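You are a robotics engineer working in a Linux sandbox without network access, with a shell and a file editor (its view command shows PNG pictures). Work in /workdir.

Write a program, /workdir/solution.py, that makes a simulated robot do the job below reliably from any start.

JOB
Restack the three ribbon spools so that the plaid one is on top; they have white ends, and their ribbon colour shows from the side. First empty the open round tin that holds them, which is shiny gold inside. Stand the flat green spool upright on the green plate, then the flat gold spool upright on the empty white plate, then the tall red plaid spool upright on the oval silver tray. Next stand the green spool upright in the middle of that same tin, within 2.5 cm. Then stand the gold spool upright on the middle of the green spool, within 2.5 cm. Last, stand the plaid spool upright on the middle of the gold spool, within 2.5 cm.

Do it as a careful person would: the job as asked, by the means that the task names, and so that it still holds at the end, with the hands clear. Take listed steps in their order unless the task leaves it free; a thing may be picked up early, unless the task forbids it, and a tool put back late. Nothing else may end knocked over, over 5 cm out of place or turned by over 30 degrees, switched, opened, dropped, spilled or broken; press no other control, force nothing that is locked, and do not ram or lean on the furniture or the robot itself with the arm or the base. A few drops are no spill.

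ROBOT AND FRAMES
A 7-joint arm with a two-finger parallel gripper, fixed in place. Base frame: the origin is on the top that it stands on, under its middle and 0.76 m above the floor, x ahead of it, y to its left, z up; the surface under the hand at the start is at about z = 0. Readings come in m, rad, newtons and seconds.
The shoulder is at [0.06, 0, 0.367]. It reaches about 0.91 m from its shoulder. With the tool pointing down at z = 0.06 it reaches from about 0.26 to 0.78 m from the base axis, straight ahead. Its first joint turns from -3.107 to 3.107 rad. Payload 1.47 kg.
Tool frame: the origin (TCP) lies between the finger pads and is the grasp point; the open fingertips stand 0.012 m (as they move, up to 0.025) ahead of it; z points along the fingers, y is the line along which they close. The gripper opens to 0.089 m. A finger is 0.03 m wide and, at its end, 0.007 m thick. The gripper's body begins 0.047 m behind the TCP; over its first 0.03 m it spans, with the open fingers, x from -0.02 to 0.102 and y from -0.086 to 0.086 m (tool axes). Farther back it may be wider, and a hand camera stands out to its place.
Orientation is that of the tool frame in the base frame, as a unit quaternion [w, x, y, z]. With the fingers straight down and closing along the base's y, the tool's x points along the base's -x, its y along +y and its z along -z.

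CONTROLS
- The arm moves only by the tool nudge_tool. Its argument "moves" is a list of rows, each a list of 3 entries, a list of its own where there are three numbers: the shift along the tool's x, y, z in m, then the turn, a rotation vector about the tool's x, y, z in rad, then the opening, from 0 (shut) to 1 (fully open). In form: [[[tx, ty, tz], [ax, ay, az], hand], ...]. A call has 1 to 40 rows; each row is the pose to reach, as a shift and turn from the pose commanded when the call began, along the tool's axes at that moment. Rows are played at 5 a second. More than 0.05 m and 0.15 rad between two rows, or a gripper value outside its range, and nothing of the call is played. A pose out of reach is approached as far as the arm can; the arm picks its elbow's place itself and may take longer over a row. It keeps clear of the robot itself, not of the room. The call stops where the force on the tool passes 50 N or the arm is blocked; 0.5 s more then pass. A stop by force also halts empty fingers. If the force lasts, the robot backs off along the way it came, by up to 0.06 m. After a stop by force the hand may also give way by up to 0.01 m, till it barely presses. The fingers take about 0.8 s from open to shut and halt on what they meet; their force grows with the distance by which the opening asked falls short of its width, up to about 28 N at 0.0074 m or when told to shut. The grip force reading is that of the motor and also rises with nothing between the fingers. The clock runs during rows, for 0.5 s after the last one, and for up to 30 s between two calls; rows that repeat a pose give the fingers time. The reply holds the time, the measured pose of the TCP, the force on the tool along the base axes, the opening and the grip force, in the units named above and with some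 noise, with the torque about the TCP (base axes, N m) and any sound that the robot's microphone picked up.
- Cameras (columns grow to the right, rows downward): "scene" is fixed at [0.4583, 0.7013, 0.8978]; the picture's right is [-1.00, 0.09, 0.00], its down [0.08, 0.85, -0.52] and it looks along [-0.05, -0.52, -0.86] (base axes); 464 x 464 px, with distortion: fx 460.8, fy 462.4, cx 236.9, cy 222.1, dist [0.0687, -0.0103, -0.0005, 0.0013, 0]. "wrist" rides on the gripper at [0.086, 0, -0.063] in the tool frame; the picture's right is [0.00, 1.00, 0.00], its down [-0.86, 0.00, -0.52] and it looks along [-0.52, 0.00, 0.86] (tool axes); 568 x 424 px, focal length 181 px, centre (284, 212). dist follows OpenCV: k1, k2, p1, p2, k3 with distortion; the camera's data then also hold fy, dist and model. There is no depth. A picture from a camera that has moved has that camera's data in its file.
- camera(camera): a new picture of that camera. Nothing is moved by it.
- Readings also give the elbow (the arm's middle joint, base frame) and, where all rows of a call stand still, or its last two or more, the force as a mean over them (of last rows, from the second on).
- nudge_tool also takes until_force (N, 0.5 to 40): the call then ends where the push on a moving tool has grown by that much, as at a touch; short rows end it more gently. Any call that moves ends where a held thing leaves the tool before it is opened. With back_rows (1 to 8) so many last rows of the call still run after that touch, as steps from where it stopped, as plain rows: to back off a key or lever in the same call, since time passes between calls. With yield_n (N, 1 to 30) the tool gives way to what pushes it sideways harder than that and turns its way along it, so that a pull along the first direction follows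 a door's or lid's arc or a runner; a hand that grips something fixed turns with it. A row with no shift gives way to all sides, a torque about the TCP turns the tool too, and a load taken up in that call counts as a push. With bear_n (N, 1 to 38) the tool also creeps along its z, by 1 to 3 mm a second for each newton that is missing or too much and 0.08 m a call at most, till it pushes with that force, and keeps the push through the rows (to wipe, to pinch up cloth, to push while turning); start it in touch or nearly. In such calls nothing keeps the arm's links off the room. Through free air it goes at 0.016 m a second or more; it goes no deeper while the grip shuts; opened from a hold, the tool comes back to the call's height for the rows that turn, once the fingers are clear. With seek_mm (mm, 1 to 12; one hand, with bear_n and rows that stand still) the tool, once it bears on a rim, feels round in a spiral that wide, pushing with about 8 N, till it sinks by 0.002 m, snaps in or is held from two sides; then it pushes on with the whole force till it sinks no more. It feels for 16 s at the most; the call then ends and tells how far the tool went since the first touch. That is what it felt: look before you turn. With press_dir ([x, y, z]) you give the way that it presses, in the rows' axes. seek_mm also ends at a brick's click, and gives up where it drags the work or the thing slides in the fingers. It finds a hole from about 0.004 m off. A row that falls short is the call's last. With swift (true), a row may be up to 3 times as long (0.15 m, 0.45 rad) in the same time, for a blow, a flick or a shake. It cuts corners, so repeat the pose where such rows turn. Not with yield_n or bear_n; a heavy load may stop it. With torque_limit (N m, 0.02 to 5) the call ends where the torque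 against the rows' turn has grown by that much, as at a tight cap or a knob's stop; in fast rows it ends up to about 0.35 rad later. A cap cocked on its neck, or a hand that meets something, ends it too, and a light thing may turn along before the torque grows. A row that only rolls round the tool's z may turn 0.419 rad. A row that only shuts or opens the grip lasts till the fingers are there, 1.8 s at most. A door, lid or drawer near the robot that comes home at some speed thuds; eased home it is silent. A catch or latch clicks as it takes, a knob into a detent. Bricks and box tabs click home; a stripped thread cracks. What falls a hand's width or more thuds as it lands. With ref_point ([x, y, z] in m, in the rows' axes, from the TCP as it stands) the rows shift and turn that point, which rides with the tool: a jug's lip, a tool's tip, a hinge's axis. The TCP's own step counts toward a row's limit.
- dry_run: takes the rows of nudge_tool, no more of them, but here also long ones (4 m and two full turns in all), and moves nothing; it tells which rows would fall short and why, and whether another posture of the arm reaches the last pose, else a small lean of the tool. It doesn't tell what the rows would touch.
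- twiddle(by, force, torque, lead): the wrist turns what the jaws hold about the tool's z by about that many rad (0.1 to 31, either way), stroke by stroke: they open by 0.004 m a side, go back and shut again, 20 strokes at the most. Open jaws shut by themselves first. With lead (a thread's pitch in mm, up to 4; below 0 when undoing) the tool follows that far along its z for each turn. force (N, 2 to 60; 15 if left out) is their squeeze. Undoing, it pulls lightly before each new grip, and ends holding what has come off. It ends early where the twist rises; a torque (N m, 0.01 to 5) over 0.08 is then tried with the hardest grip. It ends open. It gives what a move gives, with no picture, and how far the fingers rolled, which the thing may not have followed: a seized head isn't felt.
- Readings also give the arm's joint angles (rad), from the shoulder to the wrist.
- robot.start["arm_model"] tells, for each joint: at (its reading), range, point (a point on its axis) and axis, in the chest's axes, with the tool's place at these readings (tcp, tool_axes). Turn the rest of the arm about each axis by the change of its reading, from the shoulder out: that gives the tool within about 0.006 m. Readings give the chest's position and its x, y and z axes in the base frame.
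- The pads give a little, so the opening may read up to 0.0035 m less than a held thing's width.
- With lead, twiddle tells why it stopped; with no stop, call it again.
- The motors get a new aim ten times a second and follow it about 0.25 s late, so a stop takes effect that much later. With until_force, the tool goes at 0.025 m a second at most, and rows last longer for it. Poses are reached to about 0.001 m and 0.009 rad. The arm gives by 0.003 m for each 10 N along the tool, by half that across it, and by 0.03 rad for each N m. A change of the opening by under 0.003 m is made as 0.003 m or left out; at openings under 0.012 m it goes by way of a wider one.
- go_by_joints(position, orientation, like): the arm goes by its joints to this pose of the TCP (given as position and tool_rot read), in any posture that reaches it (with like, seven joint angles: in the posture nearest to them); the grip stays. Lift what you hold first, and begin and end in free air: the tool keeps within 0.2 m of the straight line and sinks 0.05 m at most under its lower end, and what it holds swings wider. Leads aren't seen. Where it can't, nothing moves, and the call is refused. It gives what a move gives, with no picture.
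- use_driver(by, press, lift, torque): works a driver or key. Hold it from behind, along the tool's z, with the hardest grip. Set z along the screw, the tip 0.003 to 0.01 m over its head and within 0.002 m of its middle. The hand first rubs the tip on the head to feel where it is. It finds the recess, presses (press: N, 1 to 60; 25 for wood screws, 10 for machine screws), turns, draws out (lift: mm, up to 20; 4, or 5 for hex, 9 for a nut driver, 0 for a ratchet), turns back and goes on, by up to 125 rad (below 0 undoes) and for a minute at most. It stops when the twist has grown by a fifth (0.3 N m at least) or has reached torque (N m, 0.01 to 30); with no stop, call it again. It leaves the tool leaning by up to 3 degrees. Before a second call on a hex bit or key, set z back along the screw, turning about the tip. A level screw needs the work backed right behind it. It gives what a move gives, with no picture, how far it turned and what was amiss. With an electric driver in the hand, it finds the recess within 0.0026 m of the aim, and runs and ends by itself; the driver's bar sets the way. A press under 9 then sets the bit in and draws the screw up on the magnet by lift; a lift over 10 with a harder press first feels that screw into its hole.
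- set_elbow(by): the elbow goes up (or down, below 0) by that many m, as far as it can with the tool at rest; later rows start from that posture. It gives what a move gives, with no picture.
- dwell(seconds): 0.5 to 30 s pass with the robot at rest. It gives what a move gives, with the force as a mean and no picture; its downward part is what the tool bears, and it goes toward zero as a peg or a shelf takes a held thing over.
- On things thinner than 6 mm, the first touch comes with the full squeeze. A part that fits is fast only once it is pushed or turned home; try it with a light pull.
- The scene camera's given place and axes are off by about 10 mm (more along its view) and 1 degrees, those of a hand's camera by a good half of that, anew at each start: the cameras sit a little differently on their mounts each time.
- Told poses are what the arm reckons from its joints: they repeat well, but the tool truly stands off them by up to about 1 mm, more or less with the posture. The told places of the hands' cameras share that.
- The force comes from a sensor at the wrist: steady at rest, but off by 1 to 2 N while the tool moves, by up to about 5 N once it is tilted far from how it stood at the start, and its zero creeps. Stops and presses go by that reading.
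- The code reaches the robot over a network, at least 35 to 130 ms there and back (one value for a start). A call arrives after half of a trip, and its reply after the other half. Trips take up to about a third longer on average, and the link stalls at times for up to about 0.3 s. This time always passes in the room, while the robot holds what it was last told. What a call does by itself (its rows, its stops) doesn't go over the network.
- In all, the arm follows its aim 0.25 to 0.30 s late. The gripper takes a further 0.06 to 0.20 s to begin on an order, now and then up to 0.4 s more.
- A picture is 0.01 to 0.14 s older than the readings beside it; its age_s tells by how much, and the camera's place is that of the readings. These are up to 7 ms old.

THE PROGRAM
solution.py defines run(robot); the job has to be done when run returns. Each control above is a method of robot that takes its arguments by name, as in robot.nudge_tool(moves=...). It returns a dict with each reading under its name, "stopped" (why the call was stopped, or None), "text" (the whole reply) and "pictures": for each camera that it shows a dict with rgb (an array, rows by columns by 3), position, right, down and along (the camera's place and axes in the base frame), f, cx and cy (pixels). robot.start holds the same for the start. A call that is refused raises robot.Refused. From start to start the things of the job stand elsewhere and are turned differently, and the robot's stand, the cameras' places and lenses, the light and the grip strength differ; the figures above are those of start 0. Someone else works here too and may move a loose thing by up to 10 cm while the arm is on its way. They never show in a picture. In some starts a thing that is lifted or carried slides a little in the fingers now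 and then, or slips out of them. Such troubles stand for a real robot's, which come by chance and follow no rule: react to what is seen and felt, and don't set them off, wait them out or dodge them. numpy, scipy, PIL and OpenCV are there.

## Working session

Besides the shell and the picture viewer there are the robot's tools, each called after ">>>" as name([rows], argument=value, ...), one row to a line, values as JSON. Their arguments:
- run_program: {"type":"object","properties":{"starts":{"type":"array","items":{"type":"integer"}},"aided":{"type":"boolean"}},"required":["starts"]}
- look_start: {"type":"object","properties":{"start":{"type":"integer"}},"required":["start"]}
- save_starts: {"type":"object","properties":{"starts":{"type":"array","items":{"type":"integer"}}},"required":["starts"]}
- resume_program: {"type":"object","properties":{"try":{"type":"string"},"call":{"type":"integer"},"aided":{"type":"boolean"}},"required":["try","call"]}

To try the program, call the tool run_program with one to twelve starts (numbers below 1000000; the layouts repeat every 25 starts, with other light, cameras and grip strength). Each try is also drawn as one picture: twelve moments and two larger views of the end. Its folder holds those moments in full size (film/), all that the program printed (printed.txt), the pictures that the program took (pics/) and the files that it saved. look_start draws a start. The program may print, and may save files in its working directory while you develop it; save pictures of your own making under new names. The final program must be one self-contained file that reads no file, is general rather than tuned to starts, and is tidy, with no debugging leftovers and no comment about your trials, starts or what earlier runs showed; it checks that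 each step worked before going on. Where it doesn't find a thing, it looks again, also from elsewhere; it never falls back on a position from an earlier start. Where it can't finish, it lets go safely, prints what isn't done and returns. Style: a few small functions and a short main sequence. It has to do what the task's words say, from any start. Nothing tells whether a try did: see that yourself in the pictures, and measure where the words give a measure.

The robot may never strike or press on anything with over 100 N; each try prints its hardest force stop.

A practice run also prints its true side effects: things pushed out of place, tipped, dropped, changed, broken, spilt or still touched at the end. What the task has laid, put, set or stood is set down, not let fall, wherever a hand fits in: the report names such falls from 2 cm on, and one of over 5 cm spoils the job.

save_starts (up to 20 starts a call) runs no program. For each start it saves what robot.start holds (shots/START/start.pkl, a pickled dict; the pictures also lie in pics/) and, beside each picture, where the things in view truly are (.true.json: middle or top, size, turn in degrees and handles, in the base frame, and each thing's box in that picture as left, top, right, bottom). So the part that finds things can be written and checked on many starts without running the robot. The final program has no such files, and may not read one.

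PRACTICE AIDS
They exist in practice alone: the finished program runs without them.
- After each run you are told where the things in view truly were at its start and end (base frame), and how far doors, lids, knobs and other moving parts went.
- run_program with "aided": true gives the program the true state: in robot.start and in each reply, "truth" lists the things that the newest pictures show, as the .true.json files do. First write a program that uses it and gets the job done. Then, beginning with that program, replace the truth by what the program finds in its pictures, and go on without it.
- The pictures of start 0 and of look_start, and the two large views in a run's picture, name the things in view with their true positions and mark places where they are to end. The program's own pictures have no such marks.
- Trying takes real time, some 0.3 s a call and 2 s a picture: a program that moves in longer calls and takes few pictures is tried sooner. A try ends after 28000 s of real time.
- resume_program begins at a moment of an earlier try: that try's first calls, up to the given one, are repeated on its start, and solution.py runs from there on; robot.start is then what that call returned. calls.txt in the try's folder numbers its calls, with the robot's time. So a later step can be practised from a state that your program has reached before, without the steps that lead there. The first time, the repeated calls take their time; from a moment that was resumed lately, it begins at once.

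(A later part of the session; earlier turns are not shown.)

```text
truly, at the start (base frame, m): satin ribbon spool middle [0.466, 0.484, 0.11], turned -45.0 degrees; side plate middle [0.509, 0.255, 0.01], turned -45.0 degrees; satin ribbon spool middle [0.466, 0.484, 0.084], turned -45.0 degrees; side plate middle [0.325, 0.142, 0.01], turned -45.0 degrees; plaid ribbon spool middle [0.466, 0.484, 0.037], turned -45.0 degrees; silver tray middle [0.587, -0.021, 0.018], turned -45.0 degrees; HO HO Joy treat bag pack middle [0.191, 0.337, 0.056], its own corners [[0.119, 0.42, 0.062], [0.172, 0.24, 0.017], [0.263, 0.258, 0.038], [0.21, 0.444, 0.061]], 100% lying open; large plain treat bag pack middle [0.17, 0.398, 0.06], its own corners [[0.088, 0.326, 0.041], [0.278, 0.361, 0.063], [0.258, 0.47, 0.062], [0.068, 0.434, 0.038]], 100% lying open; patchwork treat bag pack middle [0.177, 0.425, 0.062], its own corners [[0.077, 0.337, 0.047], [0.304, 0.379, 0.06], [0.28, 0.512, 0.061], [0.053, 0.47, 0.043]], 100% lying open; Merry Christmas treat bag pack middle [0.302, 0.355, 0.045], its own corners [[0.198, 0.375, 0.07], [0.321, 0.256, 0.001], [0.401, 0.338, 0.001], [0.278, 0.458, 0.067]], 92% lying open; holly-print treat bag pack middle [0.022, 0.353, 0.004], its own corners [[-0.033, 0.305, 0.017], [0.092, 0.327, 0.002], [0.079, 0.401, 0.002], [-0.046, 0.378, 0.017]], 100% lying open; small plain treat bag pack middle [0.363, 0.427, 0.001], its own corners [[0.291, 0.445, 0.001], [0.386, 0.357, 0.001], [0.434, 0.408, 0.001], [0.339, 0.496, 0.001]], 100% lying open; tin lid middle [0.364, 0.595, 0.067], turned -35.0 degrees; large cookie tin middle [0.364, 0.595, 0.036], turned -35.0 degrees; cookie tin middle [0.473, 0.482, 0.033], turned -5.0 degrees
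truly, at the end (base frame, m): satin ribbon spool middle [0.474, 0.483, 0.015], turned -36.0 degrees; side plate middle [0.509, 0.255, 0.01], turned -45.0 degrees; satin ribbon spool middle [0.473, 0.483, 0.041], turned -41.0 degrees; side plate middle [0.325, 0.142, 0.01], turned -45.0 degrees; plaid ribbon spool middle [0.471, 0.483, 0.089], turned -40.0 degrees; silver tray middle [0.587, -0.021, 0.018], turned -45.0 degrees; tin lid middle [0.364, 0.595, 0.067], turned -35.0 degrees; tin lid middle [0.628, 0.435, 0.065], turned -45.0 degrees; pail handle middle [0.644, 0.535, 0.078], turned to -0.0 degrees (shut 0.0, open 160.0); cookie tin middle [0.473, 0.482, 0.033], turned -5.0 degrees; pail handle middle [0.613, 0.335, 0.078], turned to -0.0 degrees (shut 0.0, open 160.0); red pail middle [0.628, 0.435, 0.064], turned -9.0 degrees; green-ribboned little pail middle [0.783, 0.393, 0.2], turned -22.0 degrees; large cookie tin middle [0.364, 0.595, 0.036], turned -35.0 degrees; small plain treat bag pack middle [0.363, 0.427, 0.001], its own corners [[0.291, 0.445, 0.001], [0.386, 0.357, 0.001], [0.434, 0.408, 0.001], [0.339, 0.496, 0.001]], 100% lying open; Merry Christmas treat bag pack middle [0.302, 0.355, 0.045], its own corners [[0.198, 0.375, 0.07], [0.321, 0.256, 0.001], [0.401, 0.338, 0.001], [0.278, 0.458, 0.067]], 92% lying open
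truly, parts that move: pail handle turns from 0 (shut) to 160 (open) degrees: -0 at the start, -0 to -0 on the way, -0 at the end; pail handle turns from 0 (shut) to 160 (open) degrees: -0 at the start, -0 to -0 on the way, -0 at the end; pail handle turns from 0 (shut) to 160 (open) degrees: -0 at the start, -0 to -0 on the way, -0 at the end
Stood the green spool on the green plate.
Stood the gold spool on the white plate.
Stood the plaid spool on the silver tray.
Stood the green spool in the tin.
Stood the gold spool on the green spool.
Stood the plaid spool on the gold spool.

start 108: the program ran to its end; ended at 288 s after 169 calls; force stops 0; side effects: none; picture: runs/016_start108/film.png
truly, at the start (base frame, m): satin ribbon spool middle [0.501, 0.449, 0.11], turned -45.0 degrees; side plate middle [0.544, 0.219, 0.01], turned -45.0 degrees; satin ribbon spool middle [0.501, 0.449, 0.084], turned -45.0 degrees; side plate middle [0.361, 0.106, 0.01], turned -45.0 degrees; plaid ribbon spool middle [0.501, 0.449, 0.037], turned -45.0 degrees; silver tray middle [0.622, -0.056, 0.018], turned -45.0 degrees; open tin top [0.508, 0.446, 0.004], turned -5.0 degrees; cookie cup middle [0.352, -0.095, 0.028], turned 107.0 degrees; Merry Christmas treat bag pack middle [0.338, 0.319, 0.045], its own corners [[0.234, 0.34, 0.07], [0.356, 0.221, 0.001], [0.437, 0.303, 0.001], [0.313, 0.423, 0.067]], 92% lying open; cookie cup middle [0.396, -0.12, 0.028], turned 167.0 degrees; HO HO Joy treat bag pack middle [0.226, 0.302, 0.056], its own corners [[0.154, 0.384, 0.062], [0.208, 0.205, 0.017], [0.299, 0.223, 0.038], [0.246, 0.409, 0.061]], 100% lying open; cookie cup middle [0.322, -0.134, 0.026], turned -107.0 degrees; cookie cup middle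 [0.43, -0.158, 0.031], turned -36.0 degrees; cookie cup middle [0.361, -0.163, 0.029], turned -86.0 degrees; cookie cup middle [0.288, -0.169, 0.029], turned 31.0 degrees; cookie cup middle [0.398, -0.195, 0.031], turned -167.0 degrees
truly, at the end (base frame, m): satin ribbon spool middle [0.506, 0.445, 0.015], turned -34.0 degrees; side plate middle [0.544, 0.219, 0.01], turned -45.0 degrees; satin ribbon spool middle [0.506, 0.445, 0.041], turned -35.0 degrees; side plate middle [0.361, 0.106, 0.01], turned -45.0 degrees; plaid ribbon spool middle [0.505, 0.444, 0.089], turned -48.0 degrees; silver tray middle [0.622, -0.056, 0.018], turned -45.0 degrees; tin lid middle [0.399, 0.56, 0.067], turned -35.0 degrees; tin lid middle [0.664, 0.4, 0.065], turned -45.0 degrees; cookie tin middle [0.508, 0.446, 0.033], turned -5.0 degrees; pail handle middle [0.648, 0.3, 0.078], turned to -0.0 degrees (shut 0.0, open 160.0); red pail middle [0.664, 0.4, 0.064], turned -9.0 degrees; green-ribboned little pail middle [0.819, 0.358, 0.2], turned -22.0 degrees; large cookie tin middle [0.399, 0.56, 0.036], turned -35.0 degrees; small plain treat bag pack middle [0.398, 0.391, 0.001], its own corners [[0.327, 0.41, 0.001], [0.422, 0.321, 0.001], [0.469, 0.372, 0.001], [0.374, 0.461, 0.001]], 100% lying open; Merry Christmas treat bag pack middle [0.338, 0.319, 0.045], its own corners [[0.234, 0.34, 0.07], [0.356, 0.221, 0.001], [0.437, 0.303, 0.001], [0.313, 0.423, 0.067]], 92% lying open; green-ribboned little pail middle [0.816, 0.361, 0.165], turned -22.0 degrees
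truly, parts that move: pail handle turns from 0 (shut) to 160 (open) degrees: -0 at the start, -0 to -0 on the way, -0 at the end; pail handle turns from 0 (shut) to 160 (open) degrees: -0 at the start, -0 to -0 on the way, -0 at the end; pail handle turns from 0 (shut) to 160 (open) degrees: -0 at the start, -0 to -0 on the way, -0 at the end
Stood the green spool on the green plate.
Stood the gold spool on the white plate.
Stood the plaid spool on the silver tray.
Stood the green spool in the tin.
Stood the gold spool on the green spool.
Stood the plaid spool on the gold spool.

start 109: the program ran to its end; ended at 291 s after 170 calls; force stops 0; side effects: none; picture: runs/016_start109/film.png
truly, at the start (base frame, m): satin ribbon spool middle [0.537, 0.414, 0.11], turned -45.0 degrees; side plate middle [0.58, 0.184, 0.01], turned -45.0 degrees; satin ribbon spool middle [0.537, 0.414, 0.084], turned -45.0 degrees; side plate middle [0.396, 0.071, 0.01], turned -45.0 degrees; plaid ribbon spool middle [0.537, 0.414, 0.037], turned -45.0 degrees; silver tray middle [0.658, -0.092, 0.018], turned -45.0 degrees; Merry Christmas treat bag pack middle [0.373, 0.284, 0.045], its own corners [[0.269, 0.305, 0.07], [0.391, 0.185, 0.001], [0.472, 0.267, 0.001], [0.349, 0.387, 0.067]], 92% lying open; small plain treat bag pack middle [0.433, 0.356, 0.001], its own corners [[0.362, 0.375, 0.001], [0.457, 0.286, 0.001], [0.505, 0.337, 0.001], [0.41, 0.426, 0.001]], 100% lying open; HO HO Joy treat bag pack middle [0.262, 0.267, 0.056], its own corners [[0.189, 0.349, 0.062], [0.243, 0.17, 0.017], [0.334, 0.187, 0.038], [0.281, 0.374, 0.061]], 100% lying open; patchwork treat bag pack middle [0.248, 0.354, 0.062], its own corners [[0.147, 0.267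, 0.047], [0.374, 0.308, 0.06], [0.351, 0.441, 0.061], [0.123, 0.4, 0.043]], 100% lying open; cookie tin middle [0.544, 0.411, 0.033], turned -5.0 degrees; large plain treat bag pack middle [0.241, 0.327, 0.06], its own corners [[0.158, 0.255, 0.041], [0.349, 0.291, 0.063], [0.329, 0.399, 0.062], [0.139, 0.364, 0.038]], 100% lying open; pail handle middle [0.683, 0.264, 0.078], turned to -0.0 degrees (shut 0.0, open 160.0); tin lid middle [0.435, 0.524, 0.067], turned -35.0 degrees; lidless cookie tin middle [0.276, 0.318, 0.031], turned 155.0 degrees; tin lid middle [0.699, 0.364, 0.065], turned -45.0 degrees
truly, at the end (base frame, m): satin ribbon spool middle [0.543, 0.411, 0.015], turned -36.0 degrees; side plate middle [0.58, 0.184, 0.01], turned -45.0 degrees; satin ribbon spool middle [0.542, 0.411, 0.041], turned -36.0 degrees; side plate middle [0.396, 0.071, 0.01], turned -45.0 degrees; plaid ribbon spool middle [0.542, 0.41, 0.089], turned -48.0 degrees; silver tray middle [0.658, -0.092, 0.018], turned -45.0 degrees; tin lid middle [0.435, 0.524, 0.067], turned -35.0 degrees; tin lid middle [0.699, 0.364, 0.065], turned -45.0 degrees; cookie tin middle [0.544, 0.411, 0.033], turned -5.0 degrees; pail handle middle [0.683, 0.264, 0.078], turned to -0.0 degrees (shut 0.0, open 160.0); red pail middle [0.699, 0.364, 0.064], turned -9.0 degrees; green-ribboned little pail middle [0.854, 0.322, 0.2], turned -22.0 degrees; large cookie tin middle [0.435, 0.524, 0.036], turned -35.0 degrees; small plain treat bag pack middle [0.433, 0.356, 0.001], its own corners [[0.362, 0.375, 0.001], [0.457, 0.286, 0.001], [0.505, 0.337, 0.001], [0.41, 0.426, 0.001]], 100% lying open; Merry Christmas treat bag pack middle [0.373, 0.284, 0.045], its own corners [[0.269, 0.305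, 0.07], [0.391, 0.185, 0.001], [0.472, 0.267, 0.001], [0.349, 0.387, 0.067]], 92% lying open; green-ribboned little pail middle [0.852, 0.325, 0.165], turned -22.0 degrees
truly, parts that move: pail handle turns from 0 (shut) to 160 (open) degrees: -0 at the start, -0 to -0 on the way, -0 at the end; pail handle turns from 0 (shut) to 160 (open) degrees: -0 at the start, -0 to -0 on the way, -0 at the end; pail handle turns from 0 (shut) to 160 (open) degrees: -0 at the start, -0 to -0 on the way, -0 at the end
Stood the green spool on the green plate.
Stood the gold spool on the white plate.
Stood the plaid spool on the silver tray.
Stood the green spool in the tin.
Stood the gold spool on the green spool.
Stood the plaid spool on the gold spool.

start 110: the program ran to its end; ended at 281 s after 170 calls; force stops 0; side effects: none; picture: runs/016_start110/film.png
truly, at the start (base frame, m): satin ribbon spool middle [0.466, 0.484, 0.11], turned -45.0 degrees; side plate middle [0.509, 0.255, 0.01], turned -45.0 degrees; satin ribbon spool middle [0.466, 0.484, 0.084], turned -45.0 degrees; side plate middle [0.325, 0.142, 0.01], turned -45.0 degrees; plaid ribbon spool middle [0.466, 0.484, 0.037], turned -45.0 degrees; silver tray middle [0.587, -0.021, 0.018], turned -45.0 degrees; open tin top [0.473, 0.482, 0.004], turned -5.0 degrees; Merry Christmas treat bag pack middle [0.302, 0.355, 0.045], its own corners [[0.198, 0.375, 0.07], [0.321, 0.256, 0.001], [0.401, 0.338, 0.001], [0.278, 0.458, 0.067]], 92% lying open; HO HO Joy treat bag pack middle [0.191, 0.337, 0.056], its own corners [[0.119, 0.42, 0.062], [0.172, 0.24, 0.017], [0.263, 0.258, 0.038], [0.21, 0.444, 0.061]], 100% lying open; large plain treat bag pack middle [0.17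, 0.398, 0.06], its own corners [[0.088, 0.326, 0.041], [0.278, 0.361, 0.063], [0.258, 0.47, 0.062], [0.068, 0.434, 0.038]], 100% lying open; patchwork treat bag pack middle [0.177, 0.425, 0.062], its own corners [[0.077, 0.337, 0.047], [0.304, 0.379, 0.06], [0.28, 0.512, 0.061], [0.053, 0.47, 0.043]], 100% lying open; lidless cookie tin middle [0.205, 0.389, 0.031], turned 155.0 degrees; small plain treat bag pack middle [0.363, 0.427, 0.001], its own corners [[0.291, 0.445, 0.001], [0.386, 0.357, 0.001], [0.434, 0.408, 0.001], [0.339, 0.496, 0.001]], 100% lying open; pail handle middle [0.613, 0.335, 0.078], turned to -0.0 degrees (shut 0.0, open 160.0); cookie tin middle [0.473, 0.482, 0.033], turned -5.0 degrees; tin lid middle [0.364, 0.595, 0.067], turned -35.0 degrees
truly, at the end (base frame, m): satin ribbon spool middle [0.471, 0.482, 0.015], turned -40.0 degrees; side plate middle [0.509, 0.255, 0.01], turned -45.0 degrees; satin ribbon spool middle [0.47, 0.481, 0.041], turned -41.0 degrees; side plate middle [0.325, 0.142, 0.01], turned -45.0 degrees; plaid ribbon spool middle [0.47, 0.481, 0.089], turned -50.0 degrees; silver tray middle [0.587, -0.021, 0.018], turned -45.0 degrees; tin lid middle [0.364, 0.595, 0.067], turned -35.0 degrees; tin lid middle [0.628, 0.435, 0.065], turned -45.0 degrees; cookie tin middle [0.473, 0.482, 0.033], turned -5.0 degrees; pail handle middle [0.644, 0.535, 0.078], turned to -0.0 degrees (shut 0.0, open 160.0); pail handle middle [0.613, 0.335, 0.078], turned to -0.0 degrees (shut 0.0, open 160.0); red pail middle [0.628, 0.435, 0.064], turned -9.0 degrees; large cookie tin middle [0.364, 0.595, 0.036], turned -35.0 degrees; green-ribboned little pail middle [0.783, 0.393, 0.2], turned -22.0 degrees; small cookie tin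 middle [0.628, 0.435, 0.037], turned -45.0 degrees; small plain treat bag pack middle [0.363, 0.427, 0.001], its own corners [[0.291, 0.445, 0.001], [0.386, 0.357, 0.001], [0.434, 0.408, 0.001], [0.339, 0.496, 0.001]], 100% lying open
truly, parts that move: pail handle turns from 0 (shut) to 160 (open) degrees: -0 at the start, -0 to -0 on the way, -0 at the end; pail handle turns from 0 (shut) to 160 (open) degrees: -0 at the start, -0 to -0 on the way, -0 at the end; pail handle turns from 0 (shut) to 160 (open) degrees: -0 at the start, -0 to -0 on the way, -0 at the end
Stood the green spool on the green plate.
Stood the gold spool on the white plate.
Stood the plaid spool on the silver tray.
Stood the green spool in the tin.
Stood the gold spool on the green spool.
Stood the plaid spool on the gold spool.

start 111: the program ran to its end; ended at 288 s after 170 calls; force stops 0; side effects: none; picture: runs/016_start111/film.png
truly, at the start (base frame, m): satin ribbon spool middle [0.502, 0.449, 0.11], turned -45.0 degrees; side plate middle [0.544, 0.219, 0.01], turned -45.0 degrees; satin ribbon spool middle [0.502, 0.449, 0.084], turned -45.0 degrees; side plate middle [0.361, 0.106, 0.01], turned -45.0 degrees; plaid ribbon spool middle [0.502, 0.449, 0.037], turned -45.0 degrees; silver tray middle [0.622, -0.057, 0.018], turned -45.0 degrees; large plain treat bag pack middle [0.206, 0.362, 0.06], its own corners [[0.123, 0.291, 0.041], [0.313, 0.326, 0.063], [0.293, 0.434, 0.062], [0.104, 0.399, 0.038]], 100% lying open; patchwork treat bag pack middle [0.212, 0.389, 0.062], its own corners [[0.112, 0.302, 0.047], [0.339, 0.343, 0.06], [0.316, 0.476, 0.061], [0.088, 0.435, 0.043]], 100% lying open; HO HO Joy treat bag pack middle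 [0.226, 0.302, 0.056], its own corners [[0.154, 0.384, 0.062], [0.208, 0.205, 0.017], [0.299, 0.223, 0.038], [0.246, 0.409, 0.061]], 100% lying open; Merry Christmas treat bag pack middle [0.338, 0.319, 0.045], its own corners [[0.234, 0.34, 0.07], [0.356, 0.221, 0.001], [0.437, 0.302, 0.001], [0.314, 0.423, 0.067]], 92% lying open; lidless cookie tin middle [0.24, 0.354, 0.031], turned 155.0 degrees; holly-print treat bag pack middle [0.057, 0.317, 0.004], its own corners [[0.002, 0.269, 0.017], [0.127, 0.292, 0.002], [0.114, 0.365, 0.002], [-0.011, 0.343, 0.017]], 100% lying open; small plain treat bag pack middle [0.398, 0.391, 0.001], its own corners [[0.327, 0.41, 0.001], [0.422, 0.321, 0.001], [0.47, 0.372, 0.001], [0.374, 0.461, 0.001]], 100% lying open; tin lid middle [0.399, 0.559, 0.067], turned -35.0 degrees; large cookie tin middle [0.399, 0.559, 0.036], turned -35.0 degrees; cookie tin middle [0.508, 0.446, 0.033], turned -5.0 degrees
truly, at the end (base frame, m): satin ribbon spool middle [0.507, 0.446, 0.015], turned -34.0 degrees; side plate middle [0.544, 0.219, 0.01], turned -45.0 degrees; satin ribbon spool middle [0.508, 0.445, 0.041], turned -33.0 degrees; side plate middle [0.361, 0.106, 0.01], turned -45.0 degrees; plaid ribbon spool middle [0.506, 0.443, 0.089], turned -56.0 degrees; silver tray middle [0.622, -0.057, 0.018], turned -45.0 degrees; tin lid middle [0.399, 0.559, 0.067], turned -35.0 degrees; tin lid middle [0.664, 0.4, 0.065], turned -45.0 degrees; cookie tin middle [0.508, 0.446, 0.033], turned -5.0 degrees; pail handle middle [0.68, 0.5, 0.078], turned to -0.0 degrees (shut 0.0, open 160.0); pail handle middle [0.648, 0.299, 0.078], turned to -0.0 degrees (shut 0.0, open 160.0); red pail middle [0.664, 0.4, 0.064], turned -9.0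 degrees; green-ribboned little pail middle [0.819, 0.357, 0.2], turned -22.0 degrees; large cookie tin middle [0.399, 0.559, 0.036], turned -35.0 degrees; small cookie tin middle [0.664, 0.4, 0.037], turned -45.0 degrees; small plain treat bag pack middle [0.398, 0.391, 0.001], its own corners [[0.327, 0.41, 0.001], [0.422, 0.321, 0.001], [0.47, 0.372, 0.001], [0.374, 0.461, 0.001]], 100% lying open
truly, parts that move: pail handle turns from 0 (shut) to 160 (open) degrees: -0 at the start, -0 to -0 on the way, -0 at the end; pail handle turns from 0 (shut) to 160 (open) degrees: -0 at the start, -0 to -0 on the way, -0 at the end; pail handle turns from 0 (shut) to 160 (open) degrees: -0 at the start, -0 to -0 on the way, -0 at the end
Stood the green spool on the green plate.
Stood the gold spool on the white plate.
Stood the plaid spool on the silver tray.
Stood the green spool in the tin.
Stood the gold spool on the green spool.
Stood the plaid spool on the gold spool.

start 112: the program ran to its end; ended at 285 s after 170 calls; force stops 0; side effects: none; picture: runs/016_start112/film.png
truly, at the start (base frame, m): satin ribbon spool middle [0.537, 0.413, 0.11], turned -45.0 degrees; side plate middle [0.58, 0.184, 0.01], turned -45.0 degrees; satin ribbon spool middle [0.537, 0.413, 0.084], turned -45.0 degrees; side plate middle [0.396, 0.071, 0.01], turned -45.0 degrees; plaid ribbon spool middle [0.537, 0.413, 0.037], turned -45.0 degrees; silver tray middle [0.658, -0.092, 0.018], turned -45.0 degrees; open tin top [0.544, 0.411, 0.004], turned -5.0 degrees; Merry Christmas treat bag pack middle [0.373, 0.284, 0.045], its own corners [[0.269, 0.305, 0.07], [0.391, 0.185, 0.001], [0.472, 0.267, 0.001], [0.349, 0.387, 0.067]], 92%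 lying open; patchwork treat bag pack middle [0.248, 0.354, 0.062], its own corners [[0.147, 0.267, 0.047], [0.375, 0.308, 0.06], [0.351, 0.441, 0.061], [0.124, 0.4, 0.043]], 100% lying open; HO HO Joy treat bag pack middle [0.262, 0.267, 0.056], its own corners [[0.19, 0.349, 0.062], [0.243, 0.169, 0.017], [0.334, 0.187, 0.038], [0.281, 0.374, 0.061]], 100% lying open; large plain treat bag pack middle [0.241, 0.327, 0.06], its own corners [[0.158, 0.255, 0.041], [0.349, 0.291, 0.063], [0.329, 0.399, 0.062], [0.139, 0.363, 0.038]], 100% lying open; tin lid middle [0.435, 0.524, 0.067], turned -35.0 degrees; small plain treat bag pack middle [0.433, 0.356, 0.001], its own corners [[0.362, 0.374, 0.001], [0.457, 0.286, 0.001], [0.505, 0.337, 0.001], [0.41, 0.426, 0.001]], 100% lying open; lidless cookie tin middle [0.276, 0.318, 0.031], turned 155.0 degrees; cookie tin middle [0.544, 0.411, 0.033], turned -5.0 degrees; large cookie tin middle [0.435, 0.524, 0.036], turned -35.0 degrees
truly, at the end (base frame, m): satin ribbon spool middle [0.545, 0.411, 0.015], turned -36.0 degrees; side plate middle [0.58, 0.184, 0.01], turned -45.0 degrees; satin ribbon spool middle [0.545, 0.411, 0.041], turned -36.0 degrees; side plate middle [0.396, 0.071, 0.01], turned -45.0 degrees; plaid ribbon spool middle [0.545, 0.412, 0.089], turned -56.0 degrees; silver tray middle [0.658, -0.092, 0.018], turned -45.0 degrees; open tin top [0.544, 0.411, 0.004], turned -5.0 degrees; tin lid middle [0.435, 0.524, 0.067], turned -35.0 degrees; tin lid middle [0.699, 0.364, 0.065], turned -45.0 degrees; cookie tin middle [0.544, 0.411, 0.033], turned -5.0 degrees; pail handle middle [0.683, 0.264, 0.078], turned to -0.0 degrees (shut 0.0, open 160.0); red pail middle [0.699, 0.364, 0.064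], turned -9.0 degrees; green-ribboned little pail middle [0.854, 0.322, 0.2], turned -22.0 degrees; large cookie tin middle [0.435, 0.524, 0.036], turned -35.0 degrees; small plain treat bag pack middle [0.433, 0.356, 0.001], its own corners [[0.362, 0.374, 0.001], [0.457, 0.286, 0.001], [0.505, 0.337, 0.001], [0.41, 0.426, 0.001]], 100% lying open; Merry Christmas treat bag pack middle [0.373, 0.284, 0.045], its own corners [[0.269, 0.305, 0.07], [0.391, 0.185, 0.001], [0.472, 0.267, 0.001], [0.349, 0.387, 0.067]], 92% lying open
truly, parts that move: pail handle turns from 0 (shut) to 160 (open) degrees: -0 at the start, -0 to -0 on the way, -0 at the end; pail handle turns from 0 (shut) to 160 (open) degrees: -0 at the start, -0 to -0 on the way, -0 at the end; pail handle turns from 0 (shut) to 160 (open) degrees: -0 at the start, -0 to -0 on the way, -0 at the end
Stood the green spool on the green plate.
Stood the gold spool on the white plate.
Stood the plaid spool on the silver tray.
Stood the green spool in the tin.
Stood the gold spool on the green spool.
Stood the plaid spool on the gold spool.
```

```bash
cd /workdir && ls runs | tail -15 && ls runs/016_start104 && cat runs/016_start104/printed.txt | head -30 && ls runs/016_start104/film && wc -l solution.py && grep -n "open(\|truth\|imwrite\|pickle" solution.py
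```

```text
014_start3
015_start1
015_start2
016_start101
016_start102
016_start103
016_start104
016_start105
016_start106
016_start107
016_start108
016_start109
016_start110
016_start111
016_start112
calls.txt
film
film.png
pics
printed.txt
solution.py
Stood the green spool on the green plate.
Stood the gold spool on the white plate.
Stood the plaid spool on the silver tray.
Stood the green spool in the tin.
Stood the gold spool on the green spool.
Stood the plaid spool on the gold spool.
00_0s.png
01_21s.png
02_38s.png
03_64s.png
04_83s.png
05_100s.png
06_129s.png
07_156s.png
08_187s.png
09_220s.png
10_261s.png
11_299s.png
519 solution.py
```

View /workdir/runs/016_start104/film.png

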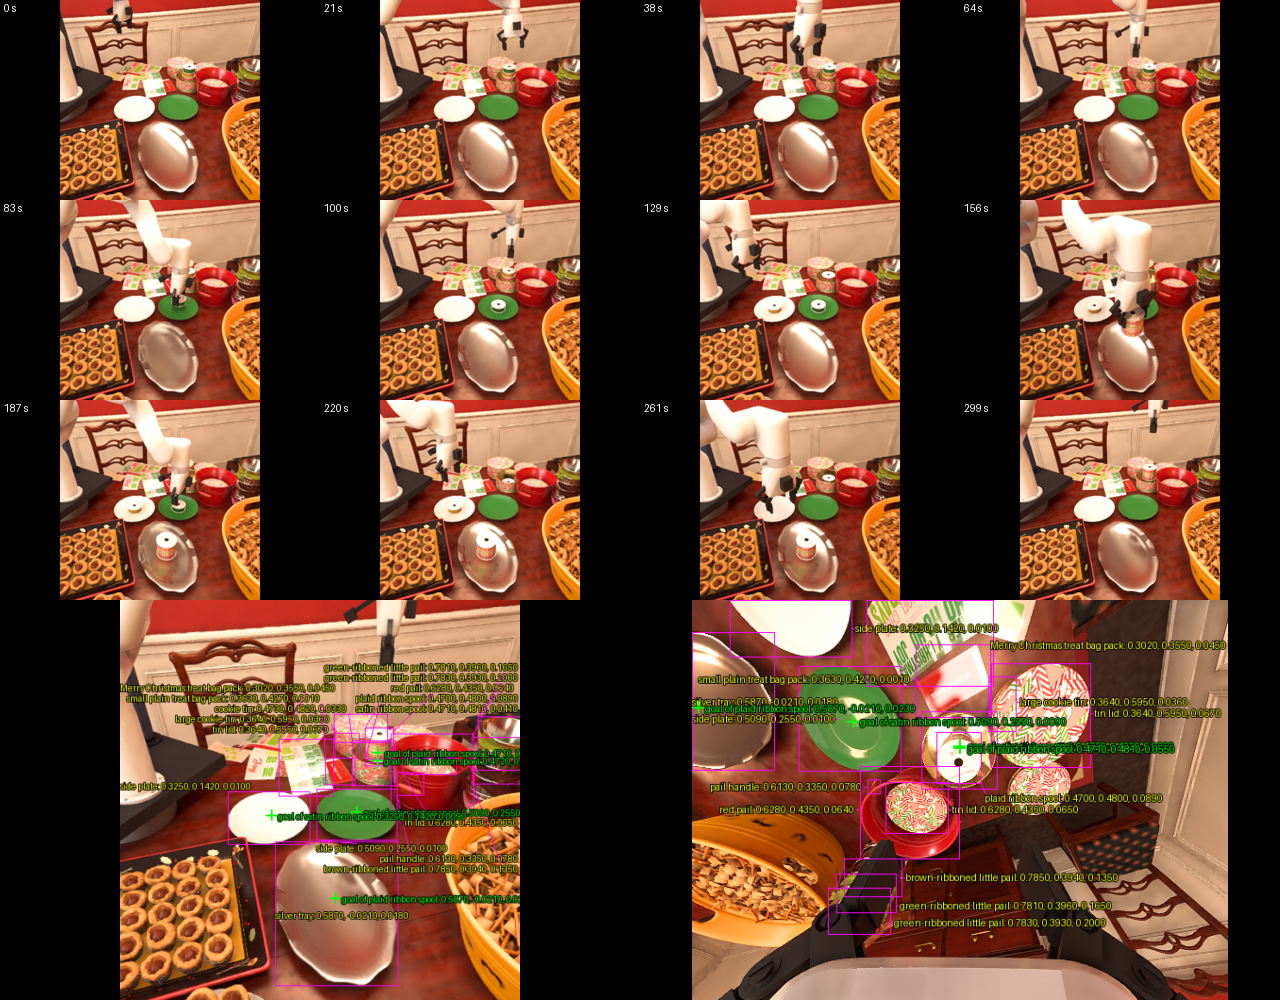

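```bash
cd /workdir && ls runs/016_start104/pics | grep png | tr '\n' ' '; echo; wc -l runs/016_start104/calls.txt; grep -n camera runs/016_start104/calls.txt | cut -c1-140 | tail -30; cmp solution.py runs/016_start104/solution.py && echo same
```

```text
000_scene.png 000_wrist.png 005_wrist.png 007_wrist.png 009_wrist.png 012_wrist.png 014_wrist.png 017_wrist.png 019_wrist.png 022_wrist.png 026_wrist.png 028_wrist.png 031_wrist.png 034_wrist.png 037_wrist.png 040_wrist.png 042_wrist.png 047_wrist.png 053_wrist.png 057_wrist.png 064_wrist.png 067_wrist.png 069_wrist.png 071_wrist.png 076_wrist.png 083_wrist.png 086_wrist.png 094_wrist.png 096_wrist.png 098_wrist.png 100_wrist.png 105_wrist.png 112_wrist.png 115_wrist.png 122_wrist.png 124_wrist.png 127_wrist.png 129_wrist.png 134_wrist.png 140_wrist.png 143_wrist.png 150_wrist.png 152_wrist.png 154_wrist.png 157_wrist.png 161_wrist.png 167_wrist.png 170_wrist.png 177_wrist.png 179_wrist.png 182_wrist.png 184_wrist.png 188_wrist.png 194_wrist.png 197_wrist.png 204_wrist.png 206_wrist.png 
174 runs/016_start104/calls.txt
75:75 129.3 s camera
77:77 131.1 s camera
79:79 134.2 s camera
81:81 135.9 s camera
85:85 142.8 s camera
90:90 156.1 s camera
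93:93 160.5 s camera
99:99 171.3 s camera
101:101 173.0 s camera
103:103 177.0 s camera
105:105 178.7 s camera
109:109 187.3 s camera
114:114 197.2 s camera
117:117 200.3 s camera
123:123 212.4 s camera
125:125 214.1 s camera
127:127 218.4 s camera
129:129 220.2 s camera
133:133 228.7 s camera
138:138 240.2 s camera
141:141 243.3 s camera
147:147 254.7 s camera
149:149 256.4 s camera
151:151 261.3 s camera
153:153 263.0 s camera
157:157 269.4 s camera
162:162 282.5 s camera
165:165 285.6 s camera
171:171 294.9 s camera
173:173 296.6 s camera
same
```

```bash
cd /workdir && python3 -c "
from PIL import Image, ImageDraw
ns=['143','150','152','170','177','179','197','204','206']
W=Image.new('RGB',(568*3,424*3))
for i,n in enumerate(ns):
    im=Image.open(f'runs/016_start104/pics/{n}_wrist.png').convert('RGB')
    ImageDraw.Draw(im).text((5,5),n,fill=(255,255,0))
    W.paste(im,((i%3)*568,(i//3)*424))
W.save('/tmp/check104.png')
"
```

```text
(no output)
```

View /tmp/check104.png

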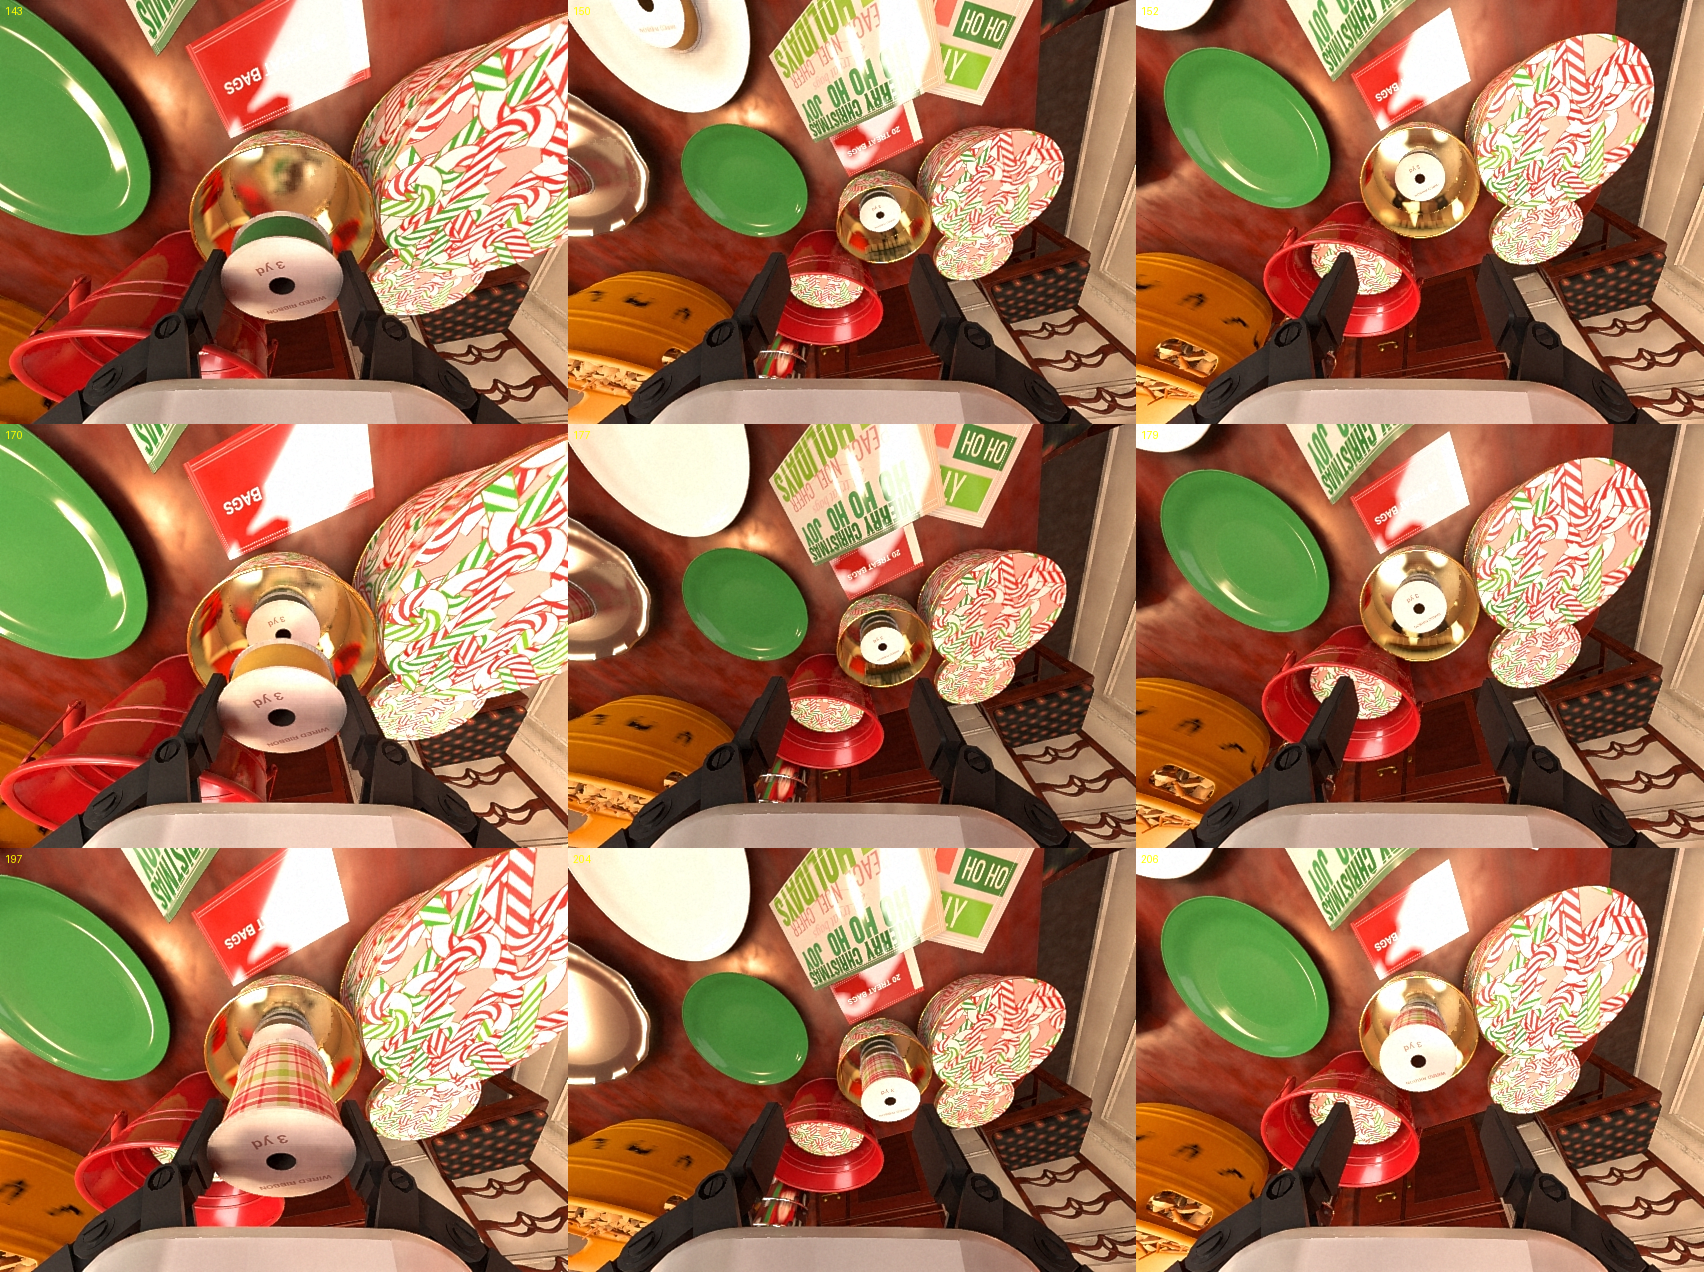

